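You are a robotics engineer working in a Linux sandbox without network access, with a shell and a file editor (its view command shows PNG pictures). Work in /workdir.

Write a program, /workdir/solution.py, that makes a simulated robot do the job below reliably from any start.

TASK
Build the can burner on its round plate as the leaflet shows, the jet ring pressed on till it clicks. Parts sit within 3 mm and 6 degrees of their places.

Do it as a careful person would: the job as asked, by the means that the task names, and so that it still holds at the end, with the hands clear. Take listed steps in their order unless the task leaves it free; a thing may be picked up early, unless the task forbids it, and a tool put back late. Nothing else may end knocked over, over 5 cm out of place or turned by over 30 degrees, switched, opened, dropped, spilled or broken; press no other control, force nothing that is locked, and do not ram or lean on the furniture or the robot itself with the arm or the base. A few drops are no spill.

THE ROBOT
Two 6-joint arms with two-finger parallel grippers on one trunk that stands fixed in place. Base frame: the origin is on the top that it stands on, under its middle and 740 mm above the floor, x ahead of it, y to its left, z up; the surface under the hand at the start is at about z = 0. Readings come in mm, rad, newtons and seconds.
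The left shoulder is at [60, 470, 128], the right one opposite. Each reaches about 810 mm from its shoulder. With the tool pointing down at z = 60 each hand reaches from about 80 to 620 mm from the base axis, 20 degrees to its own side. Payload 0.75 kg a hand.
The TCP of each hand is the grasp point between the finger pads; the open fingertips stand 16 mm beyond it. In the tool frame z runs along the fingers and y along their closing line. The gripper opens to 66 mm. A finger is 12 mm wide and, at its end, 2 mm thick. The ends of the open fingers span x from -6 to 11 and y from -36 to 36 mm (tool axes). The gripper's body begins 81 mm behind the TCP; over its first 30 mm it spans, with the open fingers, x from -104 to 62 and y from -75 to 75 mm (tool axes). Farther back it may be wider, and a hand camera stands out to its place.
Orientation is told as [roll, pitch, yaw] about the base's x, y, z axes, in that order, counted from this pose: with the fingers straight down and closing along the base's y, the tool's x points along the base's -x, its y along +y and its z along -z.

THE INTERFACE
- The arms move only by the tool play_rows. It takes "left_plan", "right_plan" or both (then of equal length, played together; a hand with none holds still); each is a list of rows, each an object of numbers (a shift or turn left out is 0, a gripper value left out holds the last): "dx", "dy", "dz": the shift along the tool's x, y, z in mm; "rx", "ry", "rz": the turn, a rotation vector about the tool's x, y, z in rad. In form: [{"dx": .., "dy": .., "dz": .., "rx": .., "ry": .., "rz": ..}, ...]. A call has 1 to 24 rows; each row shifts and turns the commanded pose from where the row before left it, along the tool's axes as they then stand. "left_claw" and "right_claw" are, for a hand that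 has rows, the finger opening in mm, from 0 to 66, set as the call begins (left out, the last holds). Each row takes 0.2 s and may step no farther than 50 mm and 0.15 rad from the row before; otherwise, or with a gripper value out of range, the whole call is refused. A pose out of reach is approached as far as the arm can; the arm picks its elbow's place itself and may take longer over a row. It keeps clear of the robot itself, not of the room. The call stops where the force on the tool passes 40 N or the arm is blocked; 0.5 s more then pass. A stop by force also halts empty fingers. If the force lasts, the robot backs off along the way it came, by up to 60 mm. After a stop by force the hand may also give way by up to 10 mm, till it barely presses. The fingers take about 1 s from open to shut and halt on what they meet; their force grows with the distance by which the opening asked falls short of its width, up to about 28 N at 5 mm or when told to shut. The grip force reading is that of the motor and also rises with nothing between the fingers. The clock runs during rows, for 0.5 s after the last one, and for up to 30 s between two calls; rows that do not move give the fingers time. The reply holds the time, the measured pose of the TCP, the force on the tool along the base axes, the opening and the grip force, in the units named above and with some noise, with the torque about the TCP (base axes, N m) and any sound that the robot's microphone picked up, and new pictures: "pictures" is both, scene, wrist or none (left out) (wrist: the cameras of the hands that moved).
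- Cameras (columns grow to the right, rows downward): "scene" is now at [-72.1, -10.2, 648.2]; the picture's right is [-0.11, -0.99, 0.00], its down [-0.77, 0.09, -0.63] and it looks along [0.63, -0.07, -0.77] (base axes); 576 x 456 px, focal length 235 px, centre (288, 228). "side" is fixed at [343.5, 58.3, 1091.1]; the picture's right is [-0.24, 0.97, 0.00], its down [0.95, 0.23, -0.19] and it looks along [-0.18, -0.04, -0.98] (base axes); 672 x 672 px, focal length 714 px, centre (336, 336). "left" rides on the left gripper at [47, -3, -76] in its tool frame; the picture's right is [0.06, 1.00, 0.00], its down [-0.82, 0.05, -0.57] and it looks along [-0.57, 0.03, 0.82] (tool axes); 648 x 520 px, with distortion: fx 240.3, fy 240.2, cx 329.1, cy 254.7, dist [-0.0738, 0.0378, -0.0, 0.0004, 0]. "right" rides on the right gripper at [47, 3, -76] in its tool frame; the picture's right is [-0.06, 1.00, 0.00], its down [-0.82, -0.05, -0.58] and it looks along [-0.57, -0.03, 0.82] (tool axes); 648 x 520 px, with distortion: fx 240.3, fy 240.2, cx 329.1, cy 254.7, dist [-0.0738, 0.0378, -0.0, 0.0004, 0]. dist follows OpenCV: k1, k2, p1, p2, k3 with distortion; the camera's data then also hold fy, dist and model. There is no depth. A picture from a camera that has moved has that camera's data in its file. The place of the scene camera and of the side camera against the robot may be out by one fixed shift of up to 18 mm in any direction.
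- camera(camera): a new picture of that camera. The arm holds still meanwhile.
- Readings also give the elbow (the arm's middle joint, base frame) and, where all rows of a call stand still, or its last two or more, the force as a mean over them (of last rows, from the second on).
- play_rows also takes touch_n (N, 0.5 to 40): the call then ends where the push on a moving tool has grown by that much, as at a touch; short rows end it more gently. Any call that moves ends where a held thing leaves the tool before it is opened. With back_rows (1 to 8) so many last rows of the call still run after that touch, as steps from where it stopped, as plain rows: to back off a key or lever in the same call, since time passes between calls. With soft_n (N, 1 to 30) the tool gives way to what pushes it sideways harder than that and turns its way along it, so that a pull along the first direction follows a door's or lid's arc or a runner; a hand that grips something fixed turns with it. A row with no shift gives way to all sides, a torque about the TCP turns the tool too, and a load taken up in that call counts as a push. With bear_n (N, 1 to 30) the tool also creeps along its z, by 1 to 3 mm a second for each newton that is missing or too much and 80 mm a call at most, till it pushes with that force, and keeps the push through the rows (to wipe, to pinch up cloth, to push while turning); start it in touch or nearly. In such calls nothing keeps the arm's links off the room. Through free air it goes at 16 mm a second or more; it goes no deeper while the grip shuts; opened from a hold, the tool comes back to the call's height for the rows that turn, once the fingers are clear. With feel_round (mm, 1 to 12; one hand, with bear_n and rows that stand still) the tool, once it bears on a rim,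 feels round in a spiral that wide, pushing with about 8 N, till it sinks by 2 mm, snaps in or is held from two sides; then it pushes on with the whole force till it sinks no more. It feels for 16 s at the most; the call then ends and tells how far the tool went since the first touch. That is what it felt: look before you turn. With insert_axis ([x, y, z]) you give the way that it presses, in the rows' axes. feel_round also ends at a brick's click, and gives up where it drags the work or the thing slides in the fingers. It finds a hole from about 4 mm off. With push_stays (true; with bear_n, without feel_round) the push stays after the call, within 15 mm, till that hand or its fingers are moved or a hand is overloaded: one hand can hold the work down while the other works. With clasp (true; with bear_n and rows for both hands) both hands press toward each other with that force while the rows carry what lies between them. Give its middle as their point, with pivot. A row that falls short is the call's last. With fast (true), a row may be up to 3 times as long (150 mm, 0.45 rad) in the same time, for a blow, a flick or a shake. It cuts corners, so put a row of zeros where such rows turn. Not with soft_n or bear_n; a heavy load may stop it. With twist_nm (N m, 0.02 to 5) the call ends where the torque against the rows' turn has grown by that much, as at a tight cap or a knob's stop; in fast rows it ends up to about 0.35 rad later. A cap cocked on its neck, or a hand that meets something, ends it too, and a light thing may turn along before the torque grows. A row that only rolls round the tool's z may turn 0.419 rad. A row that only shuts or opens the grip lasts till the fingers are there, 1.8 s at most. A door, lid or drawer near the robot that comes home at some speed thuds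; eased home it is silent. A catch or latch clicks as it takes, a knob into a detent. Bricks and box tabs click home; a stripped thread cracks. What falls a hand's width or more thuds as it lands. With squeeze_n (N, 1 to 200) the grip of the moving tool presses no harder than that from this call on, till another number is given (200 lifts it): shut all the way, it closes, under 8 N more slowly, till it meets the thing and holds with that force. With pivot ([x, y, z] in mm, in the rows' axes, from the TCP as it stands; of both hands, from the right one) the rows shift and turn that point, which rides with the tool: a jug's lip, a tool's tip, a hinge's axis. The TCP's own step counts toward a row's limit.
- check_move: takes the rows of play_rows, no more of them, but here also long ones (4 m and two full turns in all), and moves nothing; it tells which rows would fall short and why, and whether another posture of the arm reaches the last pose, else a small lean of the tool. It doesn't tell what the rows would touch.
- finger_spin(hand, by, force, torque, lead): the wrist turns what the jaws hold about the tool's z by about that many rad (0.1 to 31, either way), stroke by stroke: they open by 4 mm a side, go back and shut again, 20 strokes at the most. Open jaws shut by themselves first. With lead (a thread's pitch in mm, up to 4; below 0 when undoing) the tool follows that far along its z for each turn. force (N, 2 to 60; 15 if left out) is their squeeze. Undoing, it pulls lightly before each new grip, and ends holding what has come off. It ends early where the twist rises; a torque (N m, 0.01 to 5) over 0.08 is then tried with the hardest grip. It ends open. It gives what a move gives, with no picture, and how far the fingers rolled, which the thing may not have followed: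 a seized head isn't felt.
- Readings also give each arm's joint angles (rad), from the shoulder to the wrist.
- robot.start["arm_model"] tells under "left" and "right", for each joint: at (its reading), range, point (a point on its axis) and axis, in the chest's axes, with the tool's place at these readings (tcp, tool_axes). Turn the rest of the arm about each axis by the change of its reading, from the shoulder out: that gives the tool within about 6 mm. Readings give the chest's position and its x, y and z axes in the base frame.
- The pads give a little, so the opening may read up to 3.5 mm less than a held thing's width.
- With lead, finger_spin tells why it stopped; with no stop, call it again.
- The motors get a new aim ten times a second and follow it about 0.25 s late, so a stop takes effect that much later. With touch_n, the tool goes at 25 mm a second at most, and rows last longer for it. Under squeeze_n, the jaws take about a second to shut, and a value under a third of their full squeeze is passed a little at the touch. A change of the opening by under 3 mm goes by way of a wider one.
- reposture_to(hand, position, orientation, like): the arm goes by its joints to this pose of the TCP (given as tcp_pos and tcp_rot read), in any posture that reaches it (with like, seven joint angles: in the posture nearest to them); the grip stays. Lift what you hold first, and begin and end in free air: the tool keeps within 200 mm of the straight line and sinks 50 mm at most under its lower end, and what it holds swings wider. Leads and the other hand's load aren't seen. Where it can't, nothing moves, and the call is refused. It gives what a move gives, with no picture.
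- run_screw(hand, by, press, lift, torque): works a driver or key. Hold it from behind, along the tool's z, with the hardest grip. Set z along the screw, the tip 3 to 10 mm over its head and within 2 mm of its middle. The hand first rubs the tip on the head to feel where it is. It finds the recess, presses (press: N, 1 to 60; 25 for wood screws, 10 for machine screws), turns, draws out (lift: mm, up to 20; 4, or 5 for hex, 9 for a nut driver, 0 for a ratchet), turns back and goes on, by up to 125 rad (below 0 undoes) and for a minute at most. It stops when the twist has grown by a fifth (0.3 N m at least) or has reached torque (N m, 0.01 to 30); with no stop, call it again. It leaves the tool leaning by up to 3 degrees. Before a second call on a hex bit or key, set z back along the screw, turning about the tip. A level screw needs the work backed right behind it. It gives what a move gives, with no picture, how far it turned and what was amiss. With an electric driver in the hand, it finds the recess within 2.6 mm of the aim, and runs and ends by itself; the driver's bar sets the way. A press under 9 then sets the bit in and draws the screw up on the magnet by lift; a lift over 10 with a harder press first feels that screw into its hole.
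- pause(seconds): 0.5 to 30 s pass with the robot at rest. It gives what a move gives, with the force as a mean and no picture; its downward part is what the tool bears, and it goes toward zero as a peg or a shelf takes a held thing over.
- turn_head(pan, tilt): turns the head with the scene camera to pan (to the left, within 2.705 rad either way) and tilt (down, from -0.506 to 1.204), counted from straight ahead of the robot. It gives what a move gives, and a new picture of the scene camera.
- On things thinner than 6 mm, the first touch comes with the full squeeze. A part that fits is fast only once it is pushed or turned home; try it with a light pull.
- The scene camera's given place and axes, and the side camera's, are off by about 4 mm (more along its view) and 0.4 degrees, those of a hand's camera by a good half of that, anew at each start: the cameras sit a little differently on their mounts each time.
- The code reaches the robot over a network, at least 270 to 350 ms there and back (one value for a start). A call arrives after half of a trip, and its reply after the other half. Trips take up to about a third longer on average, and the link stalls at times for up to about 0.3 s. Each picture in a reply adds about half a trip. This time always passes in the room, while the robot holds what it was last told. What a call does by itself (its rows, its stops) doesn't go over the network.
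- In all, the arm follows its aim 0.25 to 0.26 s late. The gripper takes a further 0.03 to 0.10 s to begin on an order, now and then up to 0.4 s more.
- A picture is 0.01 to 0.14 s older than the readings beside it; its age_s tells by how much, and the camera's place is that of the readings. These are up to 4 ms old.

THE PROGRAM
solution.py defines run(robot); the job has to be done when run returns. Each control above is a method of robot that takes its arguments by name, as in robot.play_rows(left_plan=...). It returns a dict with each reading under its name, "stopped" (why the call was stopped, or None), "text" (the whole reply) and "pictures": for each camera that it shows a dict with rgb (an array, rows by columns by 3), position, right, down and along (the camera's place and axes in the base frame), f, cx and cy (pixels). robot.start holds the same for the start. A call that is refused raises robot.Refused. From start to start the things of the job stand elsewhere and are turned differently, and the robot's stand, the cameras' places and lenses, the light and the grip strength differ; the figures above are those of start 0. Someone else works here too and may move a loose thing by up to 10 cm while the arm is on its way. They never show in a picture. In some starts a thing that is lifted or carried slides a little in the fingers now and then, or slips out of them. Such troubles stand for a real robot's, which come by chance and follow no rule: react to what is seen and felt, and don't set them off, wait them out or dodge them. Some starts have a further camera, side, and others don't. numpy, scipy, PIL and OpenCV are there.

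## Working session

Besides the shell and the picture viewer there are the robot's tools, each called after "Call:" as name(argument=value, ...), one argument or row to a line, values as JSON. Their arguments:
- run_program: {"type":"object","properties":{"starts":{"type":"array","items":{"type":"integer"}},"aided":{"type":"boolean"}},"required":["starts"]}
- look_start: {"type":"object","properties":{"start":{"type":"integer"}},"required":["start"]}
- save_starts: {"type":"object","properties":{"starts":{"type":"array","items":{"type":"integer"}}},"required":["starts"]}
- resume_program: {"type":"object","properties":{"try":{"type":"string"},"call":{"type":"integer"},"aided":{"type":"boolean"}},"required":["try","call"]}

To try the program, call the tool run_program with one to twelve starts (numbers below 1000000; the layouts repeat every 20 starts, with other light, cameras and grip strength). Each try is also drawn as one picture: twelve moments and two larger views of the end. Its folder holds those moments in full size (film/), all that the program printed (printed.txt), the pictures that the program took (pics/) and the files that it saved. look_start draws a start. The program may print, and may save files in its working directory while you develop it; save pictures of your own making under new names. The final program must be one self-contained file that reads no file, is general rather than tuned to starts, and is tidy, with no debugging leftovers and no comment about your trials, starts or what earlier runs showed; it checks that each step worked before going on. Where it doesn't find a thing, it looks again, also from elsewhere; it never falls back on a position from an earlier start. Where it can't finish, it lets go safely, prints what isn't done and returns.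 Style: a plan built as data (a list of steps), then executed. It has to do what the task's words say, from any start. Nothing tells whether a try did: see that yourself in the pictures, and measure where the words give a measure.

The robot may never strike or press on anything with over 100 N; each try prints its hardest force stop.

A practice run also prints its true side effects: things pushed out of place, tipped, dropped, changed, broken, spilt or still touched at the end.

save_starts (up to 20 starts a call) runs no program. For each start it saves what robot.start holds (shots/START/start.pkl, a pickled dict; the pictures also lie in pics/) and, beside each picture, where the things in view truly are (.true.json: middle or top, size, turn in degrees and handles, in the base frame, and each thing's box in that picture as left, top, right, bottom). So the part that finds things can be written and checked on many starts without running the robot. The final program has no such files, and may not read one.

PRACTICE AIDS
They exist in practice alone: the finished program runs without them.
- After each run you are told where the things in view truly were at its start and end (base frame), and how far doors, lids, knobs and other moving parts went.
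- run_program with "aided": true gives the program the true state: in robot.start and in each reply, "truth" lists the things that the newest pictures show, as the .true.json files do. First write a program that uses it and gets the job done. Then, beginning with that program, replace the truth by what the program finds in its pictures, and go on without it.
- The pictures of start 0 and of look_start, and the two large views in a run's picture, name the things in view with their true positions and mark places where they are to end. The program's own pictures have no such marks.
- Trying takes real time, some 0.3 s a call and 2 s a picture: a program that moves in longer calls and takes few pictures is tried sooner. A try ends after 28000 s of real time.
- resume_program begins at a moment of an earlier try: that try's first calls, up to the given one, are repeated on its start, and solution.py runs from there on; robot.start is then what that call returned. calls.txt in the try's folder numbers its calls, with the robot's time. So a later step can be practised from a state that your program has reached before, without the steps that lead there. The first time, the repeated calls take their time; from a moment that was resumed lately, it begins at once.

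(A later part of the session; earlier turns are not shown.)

```bash
cd /workdir && cat src/g_find.py src/h_hand.py
```

```text
# ---------------------------------------------------------------- finding things

GROUND = np.stack(np.meshgrid(np.arange(0, 600, 2.5), np.arange(-540, 560, 2.5), 0), axis=-1)[:, :, 0]
LEVEL = (10, 10, 0.1, 0.001, 0.001, 0.05)
MAYBE, LIKELY, SURE = 0.24, 0.35, 0.45
SWEEP = [(x, y, 20) for y, x in product((-280, -80, 80, 280), (470, 310, 150))]


def spots(shape, view, blocks):
    """Places clear of the blocks that have a shape's colours and edges all ways round, best first."""
    height = np.vstack([points for _, points in shape.paint])[:, 2].mean() + 6
    ground = GROUND + (0, 0, height)
    pixels = view.project(ground.reshape(-1, 3)).reshape(*ground.shape[:2], 2)
    plan = cv2.remap(view.image, pixels.astype(np.float32), None, cv2.INTER_LINEAR)
    free = np.all([block.distance(GROUND.reshape(-1, 3)) > 4 for block in blocks], axis=0)
    free = free.reshape(ground.shape[:2]) * view.clear[view.cells(ground)]

    def around(values):
        return cv2.GaussianBlur(values * free, (0, 0), (shape.radius or 40) / 3.3)

    dx, dy = (cv2.Scharr(np.log(plan + 20), -1, k, 1 - k, scale=1 / 32) for k in (1, 0))
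    xx, xy, yy = (dx * dx).sum(2), (dx * dy).sum(2), (dy * dy).sum(2)
    xx, xy, yy = (around(term / (xx + yy + 0.01)) for term in (xx, xy, yy))
    score = (xx + yy - np.hypot(xx - yy, 2 * xy)) * around(
        np.max([view.likeness(colour, plan) for colour in dict(shape.paint)], axis=0))
    peaks = (score == cv2.dilate(score, np.ones((21, 21)))) & (score > 0.001)
    return GROUND[peaks][np.argsort(-score[peaks])]


def rating(shape, view, seen):
    """How well both the edges and the colours of a picture bear out a sighting."""
    return seen.quality * np.sqrt(0.1 + view.colour_match(shape, seen.pose))


def detect(shape, view, blocks, any_way=False, hints=()):
    """Where a shape may be: pairs of a rating and a pose, best first."""
    reach = 20 if shape.radius else 44
    found = []
    for spot in [*hints, *spots(shape, view, blocks)[:10 if any_way else 16]]:
        guesses = [shift(*spot[:2], 6) @ shape.resting(way) for way in (shape.ways if any_way else [turn()])]
        seen = search(shape, view, guesses, lattice((reach, reach, 0), 2), LOOSE, keep=6)
        if any_way and seen.quality > 0.3:
            seen = best_of([seen, refine(shape, view, seen.pose)])
        if seen.points > 70 and not shape.edge_on(view.eye(seen.pose)):
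            found.append((rating(shape, view, seen), seen.pose))
    return sorted(found, key=lambda pair: -pair[0])


class Finder(Bench):
    """Finds the plate and the loose parts."""

    def overview(self, pan=0.0):
        for arm in self.arms:
            self.park(arm)
        view = View(self.robot.turn_head(pan=pan, tilt=1.0)["pictures"]["scene"])
        view.pose = self.head_error @ view.pose
        return view

    def find_work(self):
        """Finds the plate, and all that stands round it, with the head's camera."""
        for pan in (0.0, 0.3, -0.3):
            view = self.overview(pan)
            found = detect(PLATE, view, self.fixtures(), any_way=True)
            if found and found[0][0] > LIKELY:
                level = shift(*found[0][1][:2, 3], BOARD_SIZE[2]) @ turn(z=yaw_of(found[0][1]))
                self.plate = fit(PLATE, [view], level, LEVEL).pose
                return self.survey(view)
        raise Trouble("the plate is not in sight")

    def survey(self, view):
        """Notes the board under the plate, the leaflet behind it and the parts."""
        board = search(BOARD, view, [shift(*self.plate[:2, 3])], lattice((120, 120, 0), 4), LEVEL).pose
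        self.board = Block(board, BOARD_SIZE)
        sheet = slide(LEAFLET, view, board @ LEAFLET_FROM_BOARD, lattice((12, 120, 0), 4)).pose
        self.leaflet = Block(sheet @ shift(z=-200), (310, 470, 206))
        self.take_stock(view)

    def take_stock(self, view):
        """Notes the loose parts that stand upright in a picture. Returns their ratings."""
        view.blockers = [(part.shape, self.plate @ pose) for part, pose in self.built.items()]
        blocks = self.fixtures() + [Block(self.plate, (0, 0, 8), 68)]
        found = [(score, pose, part) for part in KIT if part not in self.built
                 for score, pose in detect(part.shape, view, blocks)]
        ratings = {}
        for score, pose, part in sorted(found, key=lambda entry: -entry[0]):
            free = all(apart(pose, self.loose[other]) > 28 for other in ratings)
            near = part not in self.loose or apart(pose, self.loose[part]) < 35
            if free and part not in ratings and score > (LIKELY if near else SURE):
                ratings[part], self.loose[part] = score, pose
        return ratings

    def leads(self, part, view, hints=()):
        """Where a picture may show a part, however it lies: pairs of a rating and a pose, best first."""
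        others = [(score, self.loose[other]) for other, score in self.take_stock(view).items()
                  if other is not part]
        blocks = self.fixtures() + [Block(self.plate, (0, 0, 8), 24)] * bool(self.built)
        return [(score, pose) for score, pose in detect(part.shape, view, blocks, True, hints)
                if score > max([MAYBE] + [rival for rival, place in others if apart(pose, place) < 28])]

    def places_for(self, part):
        """Where to look for a part: where it was, else where the head may see it, else everywhere."""
        if part in self.loose:
            yield apply(self.loose.pop(part), part.shape.centre)
        for _, pose in self.leads(part, self.overview())[:2]:
            yield apply(pose, part.shape.centre)
        yield from np.array(SWEEP)

    def locate(self, part):
        """Finds a loose part with a hand's camera. A doubtful place gets a second look from elsewhere."""
        visited = []
        for place in self.places_for(part):
            for _ in range(3):
                visits = sum(norm(place - other) < 30 for other in visited)
                if visits > 1:
                    break
                visited.append(place)
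                arm = self.arms[int(place[1] < 0)]
                self.park(self.other(arm))
                self.look_at(arm, place, 200 - 30 * visits, 45 * arm.sign * visits - arm.bearing(place) / DEG / 2,
                             part.shape.best_lean + 10 * visits)
                found = self.leads(part, arm.view, [place])
                if not found:
                    break
                score, pose = found[0]
                place = apply(pose, part.shape.centre)
                if score > LIKELY and norm(place - visited[-1]) < 70:
                    self.loose[part] = pose
                    return
        raise Trouble(f"the {part.name} is not to be found")

    def count_parts(self):
        """Makes sure that the whole kit is there, and notes the racks that the supports stand in."""
        self.survey(self.overview())
        for part in KIT:
            if part not in self.loose:
                self.locate(part)
        self.racks = {part: levelled(self.loose[part]) for part in (STEEL, BRASS)}

    def examine(self, arm, part):
        """Measures a loose part in the hand's newest picture."""
        arm.view.blockers = self.things(part)
        if not part.shape.edge_on(arm.view.eye(self.loose[part])):
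            seen = refine(part.shape, arm.view, self.loose[part])
            if seen.quality < 0.36:
                raise Trouble(f"the {part.name} is not where it was")
            self.loose[part] = seen.pose

    def follow_plate(self, view):
        """The plate's pose as this view has it."""
        view.blockers = self.things()
        seen = fit(PLATE, [view], levelled(self.plate), (3, 3, 1.5, 0.004, 0.004, 0.03))
        if seen.quality < 0.42:
            moved = find_plate(view, self.plate)
            seen = moved if moved.quality > seen.quality + 0.12 else seen
        if seen.quality < 0.33:
            raise Trouble("the plate is not where it was")
        return seen.pose
# ---------------------------------------------------------------- handling

STEP = 7.0
GENTLE_LEANS = (0, 8, 15, 22, 30)
ANY_LEANS = (-55, -45, -30, -18, -8, *GENTLE_LEANS, 40, 52, 65)
IN_HAND = (0.7, 2, 2, 0.04, 0.02, 0.02)
FINGERTIPS = np.array([3, 0, 16.0])


def raised(tool, height):
    """A tool's pose moved up, but square to the line along which its fingers close."""
    return shift(*unit(UP - tool[2, 1] * tool[:3, 1]) * height) @ tool


class Handler(Finder):
    """Picks parts up and puts them down."""

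    def narrowest(self, arm, part, pose, tool, opening, rise):
        """The narrowest gap between other things and a hand that goes down to a part at this pose."""
        beside = [block for block in self.obstacles(part) if not block.radius or apart(block.pose, pose) > 10]
        if self.other(arm).load:
            beside += hand_blocks(self.other(arm).tool)
        return self.gaps([raised(tool, height) for height in (0, 15, rise)], hand_spheres(opening), beside).min()

    def stance(self, arm, part, pose, held, opening, rise, sink=0):
        """The cheapest turn of a part at this pose for a hand that holds it so: (cost, pose)."""
        best, spheres = (np.inf, None), hand_spheres(opening)
        for spin in part.shape.spins:
            tool = pose @ turn(z=spin) @ inv(held)
            room = min(arm.room(tool), arm.room(raised(tool, rise)))
            if room < 0.02:
                continue
            roll, spun = arm.inverse(tool)[[3, 5]]
            cost = max(0, 0.25 - room) * 10 + 0.5 * roll ** 2 + 0.2 * spun ** 2 + 3 * abs(tool[2, 1])
            if cost < best[0] and self.gaps([shift(z=sink) @ tool], spheres, self.floors()).min() > 1.5:
                gap = self.narrowest(arm, part, pose, tool, opening, rise)
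                if gap > 2.5 and cost + 15 / gap < best[0]:
                    best = (cost + 15 / gap, pose @ turn(z=spin))
        return best

    def choose_grip(self, part, grips, start, goal):
        """The best way for a free hand to take a part to a goal: (arm, grip, start turned to suit)."""
        least, choice = np.inf, None
        for grip, arm, pose in product(grips, self.arms, part.same_as(start)):
            cost = np.inf if arm.load else grip.cost
            if cost < least:
                taking, pose = self.stance(arm, part, pose, grip.held, grip.opening, 30, sink=6 * bool(grip.push))
                cost += taking
            if cost < least and goal is not None:
                cost += self.stance(arm, part, goal, grip.held, grip.width + 12, part.entry + 17)[0]
            if cost < least:
                least, choice = cost, (arm, grip, pose)
        return choice

    def approach(self, part, arm, grip):
        """Lowers the open fingers round a part, correcting by sight. False if there is no room."""
        def station(height):
            return raised(self.loose[part] @ inv(grip.held), height)

        self.park(self.other(arm))
        arm.focus = FINGERTIPS
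        for aside, height in [(100, 55)] * arm.sees_edge_on(part.shape, grip.held) + [(0, 35)]:
            self.travel(arm, station(grip.depth + height) @ shift(y=aside), opening=grip.opening, look=True)
            self.examine(arm, part)
        gap = self.narrowest(arm, part, self.loose[part], station(0), grip.opening, 30)
        if gap <= 0 or arm.room(station(0)) < -0.06:
            return False
        for count in np.arange(np.ceil(grip.depth / STEP + 1), -1, -1):
            arm.move(station(count * STEP), 3.6, look=True, learn=FREE)
            self.examine(arm, part)
        if grip.push:
            arm.follow([arm.aim] * 3, push=grip.push)
        return True

    def pick(self, part, grips, goal=None):
        """Grips a loose part so that it can go to the goal, and lifts it. Returns the arm, or None."""
        for _ in range(3):
            choice = self.choose_grip(part, grips, self.loose[part], goal)
            if choice is None:
                return None
            arm, grip, self.loose[part] = choice
            if self.approach(part, arm, grip):
                self.lift(part, arm, grip)
                return arm
        raise Trouble(f"the {part.name} cannot be made out")

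    def lift(self, part, arm, grip):
        if part in self.racks and norm(untwist(inv(self.racks[part]) @ self.loose[part])[:3]) < 20 and not grip.push:
            self.racks[part] = levelled(self.loose[part])
        arm.held = inv(arm.tool) @ self.loose[part]
        arm.held[1, 3] = grip.held[1, 3]
        arm.set_fingers(0, look=True)
        arm.load, arm.width = part, grip.width
        if arm.lost_load or arm.opening > grip.width + 5:
            arm.load = None
            arm.set_fingers(grip.opening)
            raise Trouble(f"the fingers missed the {part.name}")
        if self.other(arm).load:
            self.let_go(self.other(arm))
            self.park(self.other(arm))
        self.follow_load(arm, [arm.view])
        arm.move(shift(z=30) @ arm.tool, 5, look=True)
        self.follow_load(arm, [arm.view])

    def follow_load(self, arm, views):
        """Measures anew how a part sits in the fingers, where it may have slid or turned."""
        shape, pose = arm.load.shape, arm.tool @ arm.held
        for view in views:
            if not shape.edge_on(view.eye(pose)):
                view.blockers = [(PLATE, self.plate), *self.things(arm.load)]
                turned = [arm.tool @ shift(z=10) @ turn(y=angle) @ shift(z=-10) @ arm.held
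                          for angle in np.arange(-3, 4) * 0.09]
                slides = lattice((6, 0, 12), 1.2) @ arm.tool[:3, :3].T
                kept, slid = fit(shape, [view], pose, IN_HAND), search(shape, view, turned, slides, IN_HAND)
                moved = slid.evidence > kept.evidence + 10 and slid.quality > kept.quality
                arm.held = inv(arm.tool) @ (slid if moved else kept).pose
                return

    def free_spots(self, part):
        """Free places on the board, the nearest to a part first."""
        points = apply(self.board.pose, lattice((110, 330, 0), 55) + BOARD_SIZE[2] * UP)
        gaps = np.min([block.distance(points) for block in self.obstacles(part)], axis=0)
        return sorted((shift(*point) for point in points[gaps > 65]), key=lambda spot: apart(spot, self.loose[part]))

    def slanted(self, part, tilt, height):
        """A part's poses at this tilt and height over the free spots, turned all ways round."""
        ways = [part.shape.resting(turn(z=yaw * DEG) @ turn(y=tilt)) for yaw in range(0, 360, 30)]
        return [shift(z=height) @ spot @ way for spot, way in product(self.free_spots(part), ways)]

    def stand_up(self, part):
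        """Stands a round part upright on a free spot, from where it can be gripped afresh."""
        for spot in self.free_spots(part)[::3]:
            if arm := self.pick(part, part.grips(ANY_LEANS), spot):
                return self.put_down(arm)
        raise Trouble(f"the {part.name} lies so that no hand can take it")

    def hand_over(self, part, goal):
        """Lifts a fallen support by a leg, for the other hand to take it by its top. Returns that arm."""
        giver = self.pick(part, LEG_GRIPS)
        if giver is None:
            raise Trouble(f"the {part.name} lies so that no hand can take it")
        grips = part.grips((15,))
        for offer in self.slanted(part, 40 * DEG, 45):
            cost, pose = self.stance(giver, part, offer, giver.held, FULLY_OPEN, 30)
            if cost < 4 and self.stance(self.other(giver), part, pose, grips[-1].held, FULLY_OPEN, 70)[0] < 4:
                self.travel(giver, pose @ inv(giver.held), look=True)
                self.follow_load(giver, [giver.view])
                self.loose[part] = giver.tool @ giver.held
                if taker := self.pick(part, part.grips(GENTLE_LEANS), goal):
                    return taker
        raise Trouble(f"the {part.name} cannot be handed over")

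    def put_down(self, arm):
        """Puts the part in the hand into its rack or on the nearest free spot, as the grip allows."""
        part = arm.load
        rests = [self.racks[part], *self.slanted(part, 90 * DEG, 1)] if part in self.racks else self.free_spots(part)
        goals = (self.stance(arm, part, rest, arm.held, arm.width + 12, 30, sink=4)[1] for rest in rests)
        goal = next((goal for goal in goals if goal is not None), self.loose[part])
        arm.focus = arm.held[:3, 3]
        self.travel(arm, shift(z=32) @ goal @ inv(arm.held), look=True)
        for height in np.arange(4, -1, -1) * STEP - 2.5:
            self.follow_load(arm, [arm.view])
            arm.move(shift(z=height) @ goal @ inv(arm.held), 3.6, look=True, learn=FREE if height > 0 else 0)
        self.let_go(arm)

    def let_go(self, arm):
        part = arm.load
        if arm.push:
            arm.move(arm.tool)
        self.loose[part], arm.load = arm.tool @ arm.held, None
        arm.set_fingers(arm.width + 11)
        arm.move(arm.tool @ shift(z=-34), 6)

    def recover(self):
        """Lifts the hands from what they were doing, and puts down what they hold."""
        for arm in sorted(self.arms, key=lambda arm: arm.load is not None):
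            for _ in range(2):
                if arm.lost_load:
                    self.loose[arm.load] = shift(*(arm.tool @ arm.held)[:2, 3], BOARD_SIZE[2])
                    arm.load = None
                if arm.tool[2, 3] < (170 if arm.halted else 100):
                    with suppress(Trouble):
                        arm.move(shift(z=(190 if arm.halted else 120) - arm.tool[2, 3]) @ arm.tool)
            if arm.halted:
                arm.reset()
            if arm.load:
                self.park(self.other(arm))
                self.put_down(arm)
```

```bash
cd /workdir && cat src/i_job.py; cat dev.py; cat ed.py; cat cov.py; cat cov2.py
```

```text
# ---------------------------------------------------------------- the job

TRIES = 6
SEATED = (2, 2, 2, 0.05, 0.05, 0.03)


class Builder(Handler):
    """The steps of the job."""

    def seat_of(self, part, height):
        """Where a part belongs, in the plate's frame, while it is this high over its place.

        It starts centred on the part that takes it. The steel support leans in its slots,
        and the brass one leans with it till their notches have met.
        """
        lead = np.zeros(6)
        if part is BRASS:
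            lead[4] = 0.85 * self.built[STEEL][0, 2]
        elif part in GUIDES:
            lead[:2] = self.built[GUIDES[part]][:2, 3]
        return shift(z=height) @ twist(lead * np.clip(height / 8, 0, 1)) @ part.seat

    def sight(self, part, views):
        """Fits a part at its place."""
        for view in views:
            view.blockers = [(PLATE, self.plate), *self.things(part)]
        seat = self.plate @ part.seat
        views = [view for view in views if not part.shape.edge_on(view.eye(seat))]
        return best_of(fit(part.shape, views, seat, SEATED, start=seat @ turn(y=lean))
                       for lean in (-0.06, 0, 0.06))

    def measure(self, arm, watcher):
        """Measures the plate and the held part in the same pictures."""
        views = [arm.view]
        self.plate = self.follow_plate(arm.view)
        if watcher:
            watcher.look()
            watcher.view.pose = self.plate @ inv(self.follow_plate(watcher.view)) @ watcher.view.pose
            views.append(watcher.view)
        self.follow_load(arm, views)
        if arm.load is BRASS:
            self.built[STEEL] = inv(self.plate) @ self.sight(STEEL, views).pose

    def insert(self, arm):
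        """Carries a part to its place and lowers it in, correcting by sight at each step.

        A part that is off the middle at the gate, or catches, is lifted and lowered anew.
        The other hand watches if this one sees the part edge-on.
        """
        part = arm.load
        gate = part.entry + 2.5
        goal = self.stance(arm, part, self.plate @ part.seat, arm.held, arm.width + 9, gate + 2 * STEP)[1]
        if goal is None:
            raise Trouble(f"the {part.name} is held so that it cannot reach its place")
        spin = inv(self.plate @ part.seat) @ goal

        def hand_at(height):
            return self.plate @ self.seat_of(part, height) @ spin @ inv(arm.held)

        aim, leeway = gate + 3 * STEP, 1.4
        self.travel(arm, hand_at(aim), look=True)
        watcher = self.other(arm) if arm.sees_edge_on(part.shape, arm.held) else None
        if watcher:
            middle = apply(self.plate, 40 * UP)
            self.look_at(watcher, middle, 235, -45 * watcher.sign - watcher.bearing(middle) / DEG, 40)
        for _ in range(45):
            self.measure(arm, watcher)
            arm.focus = arm.held[:3, 3]
            miss = (inv(self.plate) @ arm.tool @ arm.held - self.seat_of(part, aim))[:3, 3]
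            height, last = aim + miss[2], aim
            if height < (part.caught if arm.push else part.slack):
                return self.let_go(arm)
            if height > max(aim + STEP, gate) or arm.room(hand_at(aim)) < -0.15:
                break
            behind = aim < part.entry and miss[2] > 3.5 or aim == part.slack - 2
            if behind and arm.push or aim == gate and norm(miss[:2]) > leeway or aim > gate > height:
                aim, leeway = gate + 2 * STEP, leeway + 0.3
            elif not behind:
                aim = max(aim - STEP, part.slack - 2)
            learn = 0 if aim >= last else FREE if aim > part.entry else TOUCHING
            arm.move(hand_at(aim), 3.9, look=True, learn=learn, push=4 * (behind and aim == last))
        raise Trouble(f"the {part.name} does not go in")

    def look_at_plate(self, yaw=45):
        """A view of the burner from between two slots, with the plate measured in it."""
        arm = min(self.arms, key=lambda arm: apart(arm.tool, self.plate))
        self.park(self.other(arm))
        middle = apply(self.plate, 35 * UP)
        self.look_at(arm, middle, 165, -yaw * arm.sign - arm.bearing(middle) / DEG, 27)
        self.plate = self.follow_plate(arm.view)
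        return arm.view

    def check(self, part, view):
        """Notes a part as built in if it sits right, else as loose. False if it is not at the plate at all."""
        seat, seen = self.plate @ part.seat, self.sight(part, [view])
        askew = best_of(refine(part.shape, view, seat @ shift(z=share * part.entry)) for share in (0.3, 0.9))
        if askew.evidence > 1.25 * seen.evidence + 5 and askew.quality > seen.quality:
            seen = askew
        off, there = inv(seat) @ seen.pose, rating(part.shape, view, seen) > (0.2 if part in self.built else 0.28)
        if there and norm(off[:2, 3]) < 2.7 and abs(off[2, 3]) < 2.7 and tilt_of(off) < 5.5 * DEG:
            self.loose.pop(part, None)
            self.built[part] = inv(self.plate) @ seen.pose
        else:
            self.built.pop(part, None)
            self.loose[part] = seen.pose
        return there

    def take_up_again(self):
        """After a mishap: frees the hands, and checks the burner from the top down to what still sits."""
        self.recover()
        if self.built:
            view = self.look_at_plate()
            for part in reversed(KIT):
                if part in self.built and self.check(part, view) and part in self.built:
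                    return

    def add(self, part):
        """Finds a part and builds it in, till it is seen to sit in its place."""
        for _ in range(4):
            at_place = part in self.loose and apart(self.loose[part], self.plate) < 40
            if not (at_place and self.check(part, self.look_at_plate())):
                self.locate(part)
            if part in self.built:
                return
            if any(later in self.built for later in KIT[KIT.index(part):]):
                break
            if arm := self.pick(part, part.grips(GENTLE_LEANS), self.plate @ part.seat):
                self.insert(arm)
            elif part in self.racks:
                self.insert(self.hand_over(part, self.plate @ part.seat))
            else:
                self.stand_up(part)
        raise Trouble(f"the {part.name} does not sit right")

    def touch(self, part):
        """Sets the two fingertips of a hand on a built part's top. Returns the arm."""
        def hand_at(arm, lean, height):
            top = apply(self.plate @ self.built[part], (part.shape.size[2] + height) * UP)
            return shift(*top) @ pointing(arm.bearing(top), lean * DEG) @ shift(*-FINGERTIPS)

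        def ease(way):
            return min(way[0].room(hand_at(*way, 4 * STEP)), 0.2) - way[1] / 200 - apart(way[0].tool, self.plate) / 9000

        arm, lean = max(product(self.arms, GENTLE_LEANS), key=ease)
        self.park(self.other(arm))
        arm.focus = FINGERTIPS
        self.travel(arm, hand_at(arm, lean, 4 * STEP), opening=33, look=True)
        for count in (3, 2, 1, 0):
            self.plate = self.follow_plate(arm.view)
            arm.move(hand_at(arm, lean, count * STEP), 3.6, look=True, learn=FREE if count else 0)
        if apart(arm.tool, hand_at(arm, lean, 0)) > 3:
            raise Trouble(f"the fingers missed the top of the {part.name}")
        return arm

    def press(self, part):
        """Presses a part down, a little harder each time, till it clicks."""
        if not any(arm.clicks for arm in self.arms):
            arm = self.touch(part)
            for force in range(3, 22, 3):
                if not arm.clicks:
                    arm.follow([arm.aim] * 4, push=force)
            arm.follow([arm.aim] * 4)
            arm.move(shift(z=30) @ arm.tool, 5)
            self.check(part, self.look_at_plate())
        if part not in self.built or not any(arm.clicks for arm in self.arms):
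            raise Trouble(f"the {part.name} has not clicked into place")

    def look_over(self):
        """Checks all the parts that show on the finished burner."""
        view = self.look_at_plate()
        for part in (RING, PLUG, STEEL, BRASS):
            if not self.check(part, view) or part not in self.built:
                raise Trouble(f"the {part.name} has shifted")

    def make_room(self):
        for arm in self.arms:
            arm.reset()

    def clear_hands(self):
        for arm in self.arms:
            self.park(arm)

    def give_up(self):
        """Puts down what the hands hold, and takes them clear."""
        for _ in range(TRIES):
            with suppress(Trouble, self.robot.Refused):
                self.recover()
                return self.clear_hands()


@dataclass(frozen=True)
class Step:
    text: str
    action: object
    parts: tuple = ()


PLAN = [
    Step("move the hands out of the view", Builder.make_room),
    Step("find the plate", Builder.find_work),
    Step("calibrate the arms on the plate", Builder.calibrate),
    Step("make sure that all parts are there", Builder.count_parts),
    Step("set the fuel cup into the plate", Builder.add, (CUP,)),
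    Step("put the wick into the cup", Builder.add, (WICK,)),
    Step("put the inner wall into the wick", Builder.add, (WALL,)),
    Step("set the jet ring on the cup", Builder.add, (RING,)),
    Step("press the jet ring on till it clicks", Builder.press, (RING,)),
    Step("put the filler plug in", Builder.add, (PLUG,)),
    Step("slot the steel pot support in", Builder.add, (STEEL,)),
    Step("slot the brass pot support in across it", Builder.add, (BRASS,)),
    Step("look the burner over", Builder.look_over),
    Step("take the hands clear", Builder.clear_hands),
]


def run(robot):
    """Works through the plan. After a mishap it goes on from the first step that does not hold."""
    builder, done, mishaps, upset = Builder(robot), [], [], False
    while steps := [step for step in PLAN if step not in done]:
        if mishaps.count(steps[0]) == TRIES:
            builder.give_up()
            print(f"Not done: {'; '.join(step.text for step in steps)}.")
            return
        try:
            if upset:
                builder.take_up_again()
                done, upset = [step for step in done if set(step.parts) <= set(builder.built)], False
            else:
                steps[0].action(builder, *steps[0].parts)
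                done.append(steps[0])
        except (Trouble, robot.Refused) as trouble:
            print(f"Trouble: {trouble}.")
            mishaps.append(steps[0])
            upset = True
    print("The can burner is built.")
# ---- development hooks
import pickle, time, traceback, zlib
np.set_printoptions(precision=2,suppress=True,linewidth=200)
NAMES={id(PLATE):'plate',**{id(p.shape):n for n,p in dict(cup=CUP,wick=WICK,wall=WALL,ring=RING,plug=PLUG,steel=STEEL,brass=BRASS).items()}}
D=dict(n=0,views=[],log=[],b=None,ctx=[],t=0)
def note(*a): D['log'].append('%3d %4.0fs '%(D['n'],D['t'])+' '.join(str(x) for x in a))
def v6(T): return untwist(T)*[1,1,1,57.3,57.3,57.3]
def nm(p): return NAMES.get(id(getattr(p,'shape',p)),'other')
class Rec:
    def __init__(s,r): s._r=r; s.start=r.start; s.Refused=r.Refused
    def __getattr__(s,k):
        f=getattr(s._r,k)
        def g(**a):
            r=f(**a); D['n']+=1; D['t']=r.get('time',D['t']); D['r']=r
            for sd in 'left','right':
                if sd+'_plan' in a: D['F']=r[sd+'_contact_force'][2]
            extra=[l for l in r['text'].split('\n') if not l.startswith(('time','left_','right_','chest','head','picture','left joints','right joints'))]
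            if r['stopped'] or extra and extra!=['taken']: note('!!',k,r['stopped'],extra)
            return r
        return g
_vinit=View.__init__
def vinit(s,p):
    _vinit(s,p)
    s.meta=dict(n=D['n'],pic={k:v for k,v in p.items() if k!='rgb'},png=cv2.imencode('.png',s.rgb[...,::-1],[16,1])[1],fits=[],ctx=list(D['ctx']),truth=D.get('r',{}).get('truth'))
    s.meta['clear']=s.clear; D['views'].append(s.meta)
View.__init__=vinit
_fit=fit
def fit(shape,views,guess,spread,*a,**k):
    r=_fit(shape,views,guess,spread,*a,**k)
    for v in views: v.meta['fits'].append(dict(shape=nm(shape),cam=v.pose.copy(),guess=guess,pose=r.pose,q=r.quality,n=r.points,bl=[(nm(a),b) for a,b in v.blockers],ctx=D['ctx'][-1] if D['ctx'] else ''))
    return r
def qs(v):
    o={}
    for f in v.meta['fits']: o[f['shape']]=max(o.get(f['shape'],(0,99)),(round(float(f['q']),2),f['n']),key=lambda x:(x[0]-.2)*x[1])
    return ' '.join('%s %.2f/%d'%(k,*x) for k,x in o.items())
def wrap(cls,name,after=None):
    f=getattr(cls,name,None)
    if f is None: return
    def g(s,*a,**k):
        D['ctx'].append(name)
        try: r=f(s,*a,**k)
        except Trouble as e:
            if not hasattr(e,'seen'): note('TROUBLE in',name,e); e.seen=1
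            raise
        finally: D['ctx'].pop()
        if after:
            try: after(s,r,*a)
            except Exception as e: note('hook',name,repr(e))
        return r
    setattr(cls,name,g)
def grip_text(h):
    t=inv(h); return 'tip %s lean %.0f'%(apply(t,np.array([2.5,0,16.])),np.degrees(np.arctan2(t[1,2],-t[2,2])))
wrap(Builder,'calibrate',lambda s,r:[note('cal',a.side,a.offsets*57.3,v6(inv(CAMERA_MOUNTS[a.side])@a.mount),v6(s.plate)) for a in s.arms])
def where(s,p): return '%s %s ax %s'%(nm(p),apply(s.loose[p],p.shape.centre).round(),(s.loose[p][:3,2]*57.3).round())
_detect=detect
def detect(shape,view,blocks,any_way=False,hints=()):
    r=_detect(shape,view,blocks,any_way,hints)
    if any_way: note('detect',nm(shape),*['%.2f %s t%.0f'%(x,p[:3,3].round(),tilt_of(p)/DEG) for x,p in r[:2]])
    D['det']=D.get('det',{});D['det'][nm(shape)]=r[0][0] if r else 0
    return r
_rating=rating
def rating(*a):
    D['rate']=_rating(*a);return D['rate']
wrap(Builder,'take_stock',lambda s,r,*_:note('stock',*['%s %s %.2f'%(nm(p),x[:2,3].round(),D['det'][nm(p)]) for p,x in s.loose.items()]))
wrap(Builder,'examine',lambda s,r,a,p,*_:note('examine',nm(p),apply(s.loose[p],p.shape.centre),'axis',s.loose[p][:2,2]*57.3,qs(a.view)))
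wrap(Builder,'choose_grip',lambda s,r,p,*_:note('grip',nm(p),r and (r[0].side,grip_text(r[1].held),r[1].cost)))
_fl=Builder.follow_load
def fl(s,a,vs):
    h=a.held;p=a.load;D['ctx'].append('in_hand');_fl(s,a,vs);D['ctx'].pop();r=a.held
    note('held',nm(p),'w',a.opening,'d',v6(inv(h)@r),'rel',(inv(s.plate@shift(*p.seat[:3,3]))@a.tool@r)[:3,3],(inv(s.plate)@a.tool@r)[:2,2]*57.3,'pl',v6(s.plate)[[0,1,2,5]],'F',D['F'],' | '.join(qs(v) for v in vs))
Builder.follow_load=fl
wrap(Builder,'check',lambda s,r,p,*_:note('check',nm(p),p in s.built,v6(inv(p.seat)@(s.built[p] if p in s.built else inv(s.plate)@s.loose[p])),'rate %.2f'%D['rate']))
wrap(Builder,'sight',lambda s,r,p,*_:note('sight',nm(p),v6(inv(s.plate@p.seat)@r.pose),'%.2f'%r.quality))
D['arm']=[]
wrap(Arm,'follow',lambda s,r,*a:D['arm'].append(dict(n=D['n'],side=s.side,cmd=s.inverse(s.command),q=s.motors,aim=s.aim-s.offsets,trim=s.trim.copy(),push=s.push,F=s.reply.get(s.side+'_contact_force'),tool=s.tool,ctx=list(D['ctx']))))
for _n in 'pick insert press let_go locate survey travel recover put_down'.split(): wrap(Builder,_n)
PLAN=[Step(s.text,getattr(Builder,s.action.__name__),s.parts) for s in PLAN]
_run=run
def run(robot):
    t=time.process_time()
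    try: _run(Rec(robot))
    except Exception: print(traceback.format_exc()[-900:])
    note('cpu',time.process_time()-t)
    open('log.txt','w').write('\n'.join(D['log'])+'\n')
    for m in D['views']:
        m['clear']=np.packbits(m['clear']);o={}
        for f in sorted(m['fits'],key=lambda f:(f['q']-.2)*f['n']): o[f['shape']]=f
        m['fits']=list(o.values())
    pickle.dump(D['arm'],open('arm.pkl','wb'))
    pickle.dump(D['views'],open('views.pkl','wb'))
def sub(f,*pairs):
    import glob
    f=glob.glob('src/%s_*.py'%f)[0] if len(f)==1 else f
    s=open(f).read()
    for a,b in zip(pairs[::2],pairs[1::2]):
        assert s.count(a)==1,(s.count(a),a)
        s=s.replace(a,b)
    open(f,'w').write(s)
def redef(f,name,new):
    """replace a def/class (by its first line's start) with new text"""
    import glob,re
    f=glob.glob('src/%s_*.py'%f)[0] if len(f)==1 else f
    L=open(f).read().split('\n')
    I=[i for i,l in enumerate(L) if re.match(r'\s*(def|class) %s\b'%name,l)]
    assert len(I)==1,(name,I)
    i=I[0];ind=len(L[i])-len(L[i].lstrip());j=i+1
    while j<len(L) and (not L[j].strip() or len(L[j])-len(L[j].lstrip())>ind): j+=1
    while not L[j-1].strip(): j-=1
    L[i:j]=new.strip('\n').split('\n') if new.strip() else []
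    if not new.strip(): del L[i-1]
    open(f,'w').write('\n'.join(L))
from solution import *
import types,pickle,collections,sys
st=pickle.load(open('shots/15/start.pkl','rb'));rng=np.random.default_rng(1)
def bench(bx,by,part):
    b=Builder(types.SimpleNamespace(start=st));b.plate=shift(bx-35,by,9);board=shift(bx,by);b.board=Block(board,BOARD_SIZE)
    b.leaflet=Block(board@LEAFLET_FROM_BOARD@shift(z=-200),(310,470,206))
    b.racks={STEEL:board@shift(11,-200,9),BRASS:board@shift(86,-200,9)}
    b.built={p:p.seat for p in KIT[:KIT.index(part)]};b.loose={p:b.racks[p] for p in b.racks if p not in b.built}
    return b
if __name__=='__main__':
  for part in (STEEL,BRASS):
    for bx,by in product((244,294,344),(-20,30,80)):
        b=bench(bx,by,part)
        ok=[(a.side[0]+'%d'%round((20-g.cost)*10)) for g in part.grips(()) for a in b.arms if b.stance(a,part,b.plate@part.seat,g.held,30,part.entry+17)[1] is not None]
        n=0
        for k in range(20):
            f=rng.uniform(0,.55);p=b.racks[part][:2,3]*(1-f)+b.plate[:2,3]*f
            yaw=rng.choice((0,np.pi))+rng.normal()*(.2 if part is STEEL else .6)
            pose=shift(*p,10)@turn(z=yaw)@turn(y=np.pi/2)
            n+=b.choose_grip(part,pose,b.plate@part.seat,()) is not None
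        print(part.name[:5],bx,by,n,ok)
from cov import *
for part in (STEEL,BRASS):
    for lg in LEG_GRIPS[::2]:
        B=hand_blocks(inv(lg.held));o=[]
        for g in part.grips(GENTLE_LEANS):
            o.append([round(Bench.gaps([turn(z=s)@inv(g.held)],hand_spheres(22),B).min()) for s in (0,np.pi)])
        print(part.name[:5],lg.cost,o)
```

```bash
cd /workdir && ls runs | tail -30; ls runs/019_start29 runs/019_start29/film; cat runs/019_start29/printed.txt; cat lg.py show.py build.py
```

```text
016_start1
016_start3
016_start4
016_start5
016_start6
016_start9
017_start0
017_start2
017_start4
017_start7
018_start20
018_start27
018_start28
018_start33
018_start34
018_start35
018_start36
018_start37
019_start21
019_start22
019_start23
019_start29
019_start30
019_start31
019_start32
019_start34
019_start35
019_start38
019_start39
019_start47
runs/019_start29:
arm.pkl
calls.txt
film
film.png
log.txt
pics
printed.txt
solution.py
views.pkl

runs/019_start29/film:
00_0s.png
01_45s.png
02_86s.png
03_126s.png
04_184s.png
05_258s.png
06_362s.png
07_516s.png
08_662s.png
09_771s.png
10_887s.png
11_1005s.png
Trouble: the black felt wick is not where it was.
Trouble: the right arm stopped: stopped in row 8 (right hand): the held thing left the tool; the commanded pose is now the measured one.
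Trouble: the steel pot support is not to be found.
Trouble: the steel pot support is not to be found.
Trouble: the steel pot support is not to be found.
Trouble: the steel pot support is not to be found.
Trouble: the steel pot support is not to be found.
Not done: slot the steel pot support in; slot the brass pot support in across it; look the burner over; take the hands clear.
import sys,re,glob
# lg.py run from to [pattern]: compact log
f=glob.glob(f'runs/{sys.argv[1]}/log.txt')[0];a,b=int(sys.argv[2]),int(sys.argv[3]);pat=sys.argv[4] if len(sys.argv)>4 else ''
for l in open(f):
    try: n=int(l.split()[0])
    except: continue
    if a<=n<=b and re.search(pat,l):
        l=re.sub(r' pl \[[^\]]*\]','',l)
        l=re.sub(r'\[([-\d\.e\+ ]+)\]',lambda m:'['+' '.join(('%.1f'%float(x)).replace('-0.0','0').replace('0.0','0') if abs(float(x))<10 else '%.1f'%float(x) for x in m.group(1).split())+']',l)
        l=re.sub(r'^\s*(\d+)\s+\d+s',r'\1',l)
        print(l.strip()[:210])
import sys,pickle,glob
from solution import *
from plot import grid
import solution as S
SH={n:(PLATE if n=='plate' else getattr(S,n.upper()).shape) for n in 'plate cup wick wall ring plug steel brass'.split()}
def load(run): return pickle.load(open(glob.glob(f'runs/{run}/views.pkl')[0],'rb'))
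def mkview(m):
    v=View({**m['pic'],'rgb':cv2.imdecode(m['png'],1)[...,::-1]})
    v.clear=np.unpackbits(m['clear']).reshape(v.clear.shape)
    if m['fits']: v.pose=m['fits'][-1]['cam']
    return v
def bestfits(m):
    o={}
    for f in m['fits']:
        if f['shape'] in SH and (f['shape'] not in o or f['q']>o[f['shape']]['q']): o[f['shape']]=f
    return o
def overlay(v,items,label='',size=420,full=False):
    pts=[]
    for sh,pose,cam,bl in items:
        v.pose=cam;v.blockers=bl;e=v.shown_edges(sh,pose)
        if len(e): pts.append((v.trace(e,pose)[0],sh))
    main=[p for p,sh in pts if sh is not PLATE] or [p for p,sh in pts]
    if full or not main: c=np.array(v.rgb.shape[1::-1])/2;h=c[0]
    else:
        a=np.vstack(main);c=(a.max(0)+a.min(0))/2;h=(a.max(0)-a.min(0)).max()/2+22
    k=size/2/h;M=np.array([[k,0,size/2-k*c[0]],[0,k,size/2*(.8 if full else 1)-k*c[1]]])
    im=cv2.warpAffine((255*(v.rgb[...,::-1]/255)**.75).astype(np.uint8),M,(size,int(size*(.8 if full else 1))),flags=cv2.INTER_CUBIC)
    for p,sh in pts:
        for x in p@M[:,:2].T+M[:,2]: cv2.circle(im,tuple(np.round(x*16).astype(int)),14,(255,255,0) if sh is PLATE else (0,255,0),-1,cv2.LINE_AA,4)
    cv2.putText(im,label,(3,13),0,.45,(0,0,255),1);return im
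def tile(m,label='',**k):
    v=mkview(m);B=bestfits(m)
    return overlay(v,[(SH[n],f['pose'],f['cam'],[(SH[a],b) for a,b in f['bl'] if a in SH]) for n,f in B.items()],label+'%d '%m['n']+' '.join('%s %.2f'%(n,f['q']) for n,f in B.items()),**k)
if __name__=='__main__':
    a=sys.argv[1:];full='-f' in a;a=[x for x in a if x!='-f'];ims=[]
    for x in a:
        if 'start' in x: V=load(x)
        else: ims+=[tile(m,full=full,size=648 if full else 400) for m in V if m['n']==int(x)]
    grid(ims,min(len(ims),3 if full else 4),'v/a.png')
import sys,glob
# usage: build.py [extra files appended]   (-core: leave out the job)
args=sys.argv[1:]
files=sorted(glob.glob('src/?_*.py'))
if '-core' in args: args.remove('-core'); files=files[:4]
out='solution.py'
if '-o' in args: i=args.index('-o'); out=args[i+1]; del args[i:i+2]
open(out,'w').write('\n\n'.join(open(f).read() for f in files+args))
```

```bash
cd /workdir && python3 lg.py 019_start29 115 150 2>&1 | cut -c1-230 | head -70
```

```text
115 stock brass [438.0 -219.0] 0.53 steel [361.0 -219.0] 0.47
115 detect steel 0.47 [361.0 -219.0 11.0] t1 0.47 [361.0 -219.0 11.0] t1
115 grip steel ('right', 'tip [0 1.3 63.3] lean 15')
116 examine steel [361.5 -218.7 49.1] axis [1.8 -0.1] steel 0.51/354
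117 examine steel [361.5 -218.7 49.1] axis [1.8 -0.1]
118 examine steel [361.5 -218.7 49.1] axis [1.8 -0.1]
119 examine steel [361.5 -218.7 49.1] axis [1.8 -0.1]
120 examine steel [361.5 -218.7 49.1] axis [1.8 -0.1]
121 examine steel [361.5 -218.7 49.1] axis [1.8 -0.1]
122 examine steel [361.5 -218.7 49.1] axis [1.8 -0.1]
123 held steel w 1.4 d [0 0 0 0 0 0] rel [44.7 -200.2 -9.7] [1.8 -0.1] F 4.5
124 held steel w 1.4 d [0 0 0 0 0 0] rel [41.7 -204.0 14.2] [2.5 0.4] F -8.7
125 !! play_rows stopped in row 8 (right hand): the held thing left the tool; the commanded pose is now the measured one ['stopped in row 8 (right hand): the held thing left the tool; the commanded pose is now 
125 TROUBLE in follow the right arm stopped: stopped in row 8 (right hand): the held thing left the tool; the commanded pose is now the measured one
128 sight plug [0.1 -0.5 0.4 0.7 -0.3 0] 0.58
128 check plug True [0.1 -0.5 0.4 0.7 -0.3 0] rate 0.54
129 stock brass [436.0 -219.0] 0.51
129 detect steel 0.21 [332.0 -228.0 -8.0] t8 0.20 [331.0 -228.0 -4.0] t8
131 stock brass [443.0 -224.0] 0.53
131 detect steel 0.31 [467.0 -137.0 4.0] t13 0.26 [338.0 -233.0 1.0] t17
132 stock brass [436.0 -219.0] 0.52
132 detect steel 0.21 [468.0 -122.0 -1.0] t7 0.21 [466.0 -122.0 2.0] t7
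133 stock brass [443.0 -221.0] 0.62
133 detect steel 0.19 [441.0 -221.0 10.0] t1 0.14 [475.0 -348.0 7.0] t1
134 stock brass [436.0 -218.0] 0.44
134 detect steel 0.13 [554.0 -315.0 4.0] t4 0.10 [436.0 -329.0 5.0] t1
135 stock brass [439.0 -218.0] 0.61
135 detect steel 0.19 [439.0 -218.0 11.0] t0 0.17 [318.0 -237.0 5.0] t9
136 stock brass [440.0 -218.0] 0.68
136 detect steel 0.22 [433.0 -219.0 12.0] t5 0.14 [504.0 82.0 7.0] t7
137 stock brass [440.0 -218.0] 0.11
137 detect steel 0.15 [444.0 -130.0 7.0] t4 0.14 [436.0 -109.0 6.0] t5
138 stock brass [440.0 -218.0] 0.11
138 detect steel 0.16 [309.0 -202.0 6.0] t4 0.12 [320.0 -29.0 5.0] t2
139 stock brass [440.0 -218.0] 0.18
139 detect steel 0.15 [289.0 -225.0 5.0] t2 0.11 [519.0 232.0 4.0] t8
142 stock brass [440.0 -218.0] 0.08
142 detect steel 0.18 [448.0 91.0 5.0] t4 0.18 [443.0 94.0 5.0] t3
143 stock brass [440.0 -218.0] 0.09
143 detect steel 0.12 [503.0 103.0 6.0] t2 0.10 [299.0 11.0 6.0] t3
144 stock brass [449.0 -233.0] 0.52
144 detect steel 0.28 [498.0 -280.0 -6.0] t2 0.23 [445.0 -229.0 6.0] t2
147 stock brass [435.0 -218.0] 0.52
147 detect steel 0.17 [435.0 -219.0 11.0] t2 0.11 [458.0 -300.0 5.0] t6
149 stock brass [435.0 -218.0] 0.08
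149 detect steel 0.13 [549.0 257.0 4.0] t7 0.12 [437.0 133.0 6.0] t6
150 stock brass [435.0 -218.0] 0.10
150 detect steel 0.13 [525.0 264.0 4.0] t3 0.12 [371.0 286.0 6.0] t6
```

```bash
cd /workdir && python3 build.py dev.py && python3 show.py 019_start29 129 131 133 -f; sed -n 120,135p runs/019_start29/calls.txt | cut -c1-200
```

```text
120 399.4 s play_rows
121 401.3 s play_rows
122 403.2 s play_rows
123 405.7 s play_rows
124 408.4 s play_rows
125 411.0 s play_rows
126 413.4 s play_rows
127 415.2 s reposture_to
128 420.6 s play_rows
129 425.1 s play_rows
130 430.9 s play_rows
131 432.3 s turn_head
132 440.1 s play_rows
133 446.3 s play_rows
134 452.7 s play_rows
135 457.4 s play_rows
```

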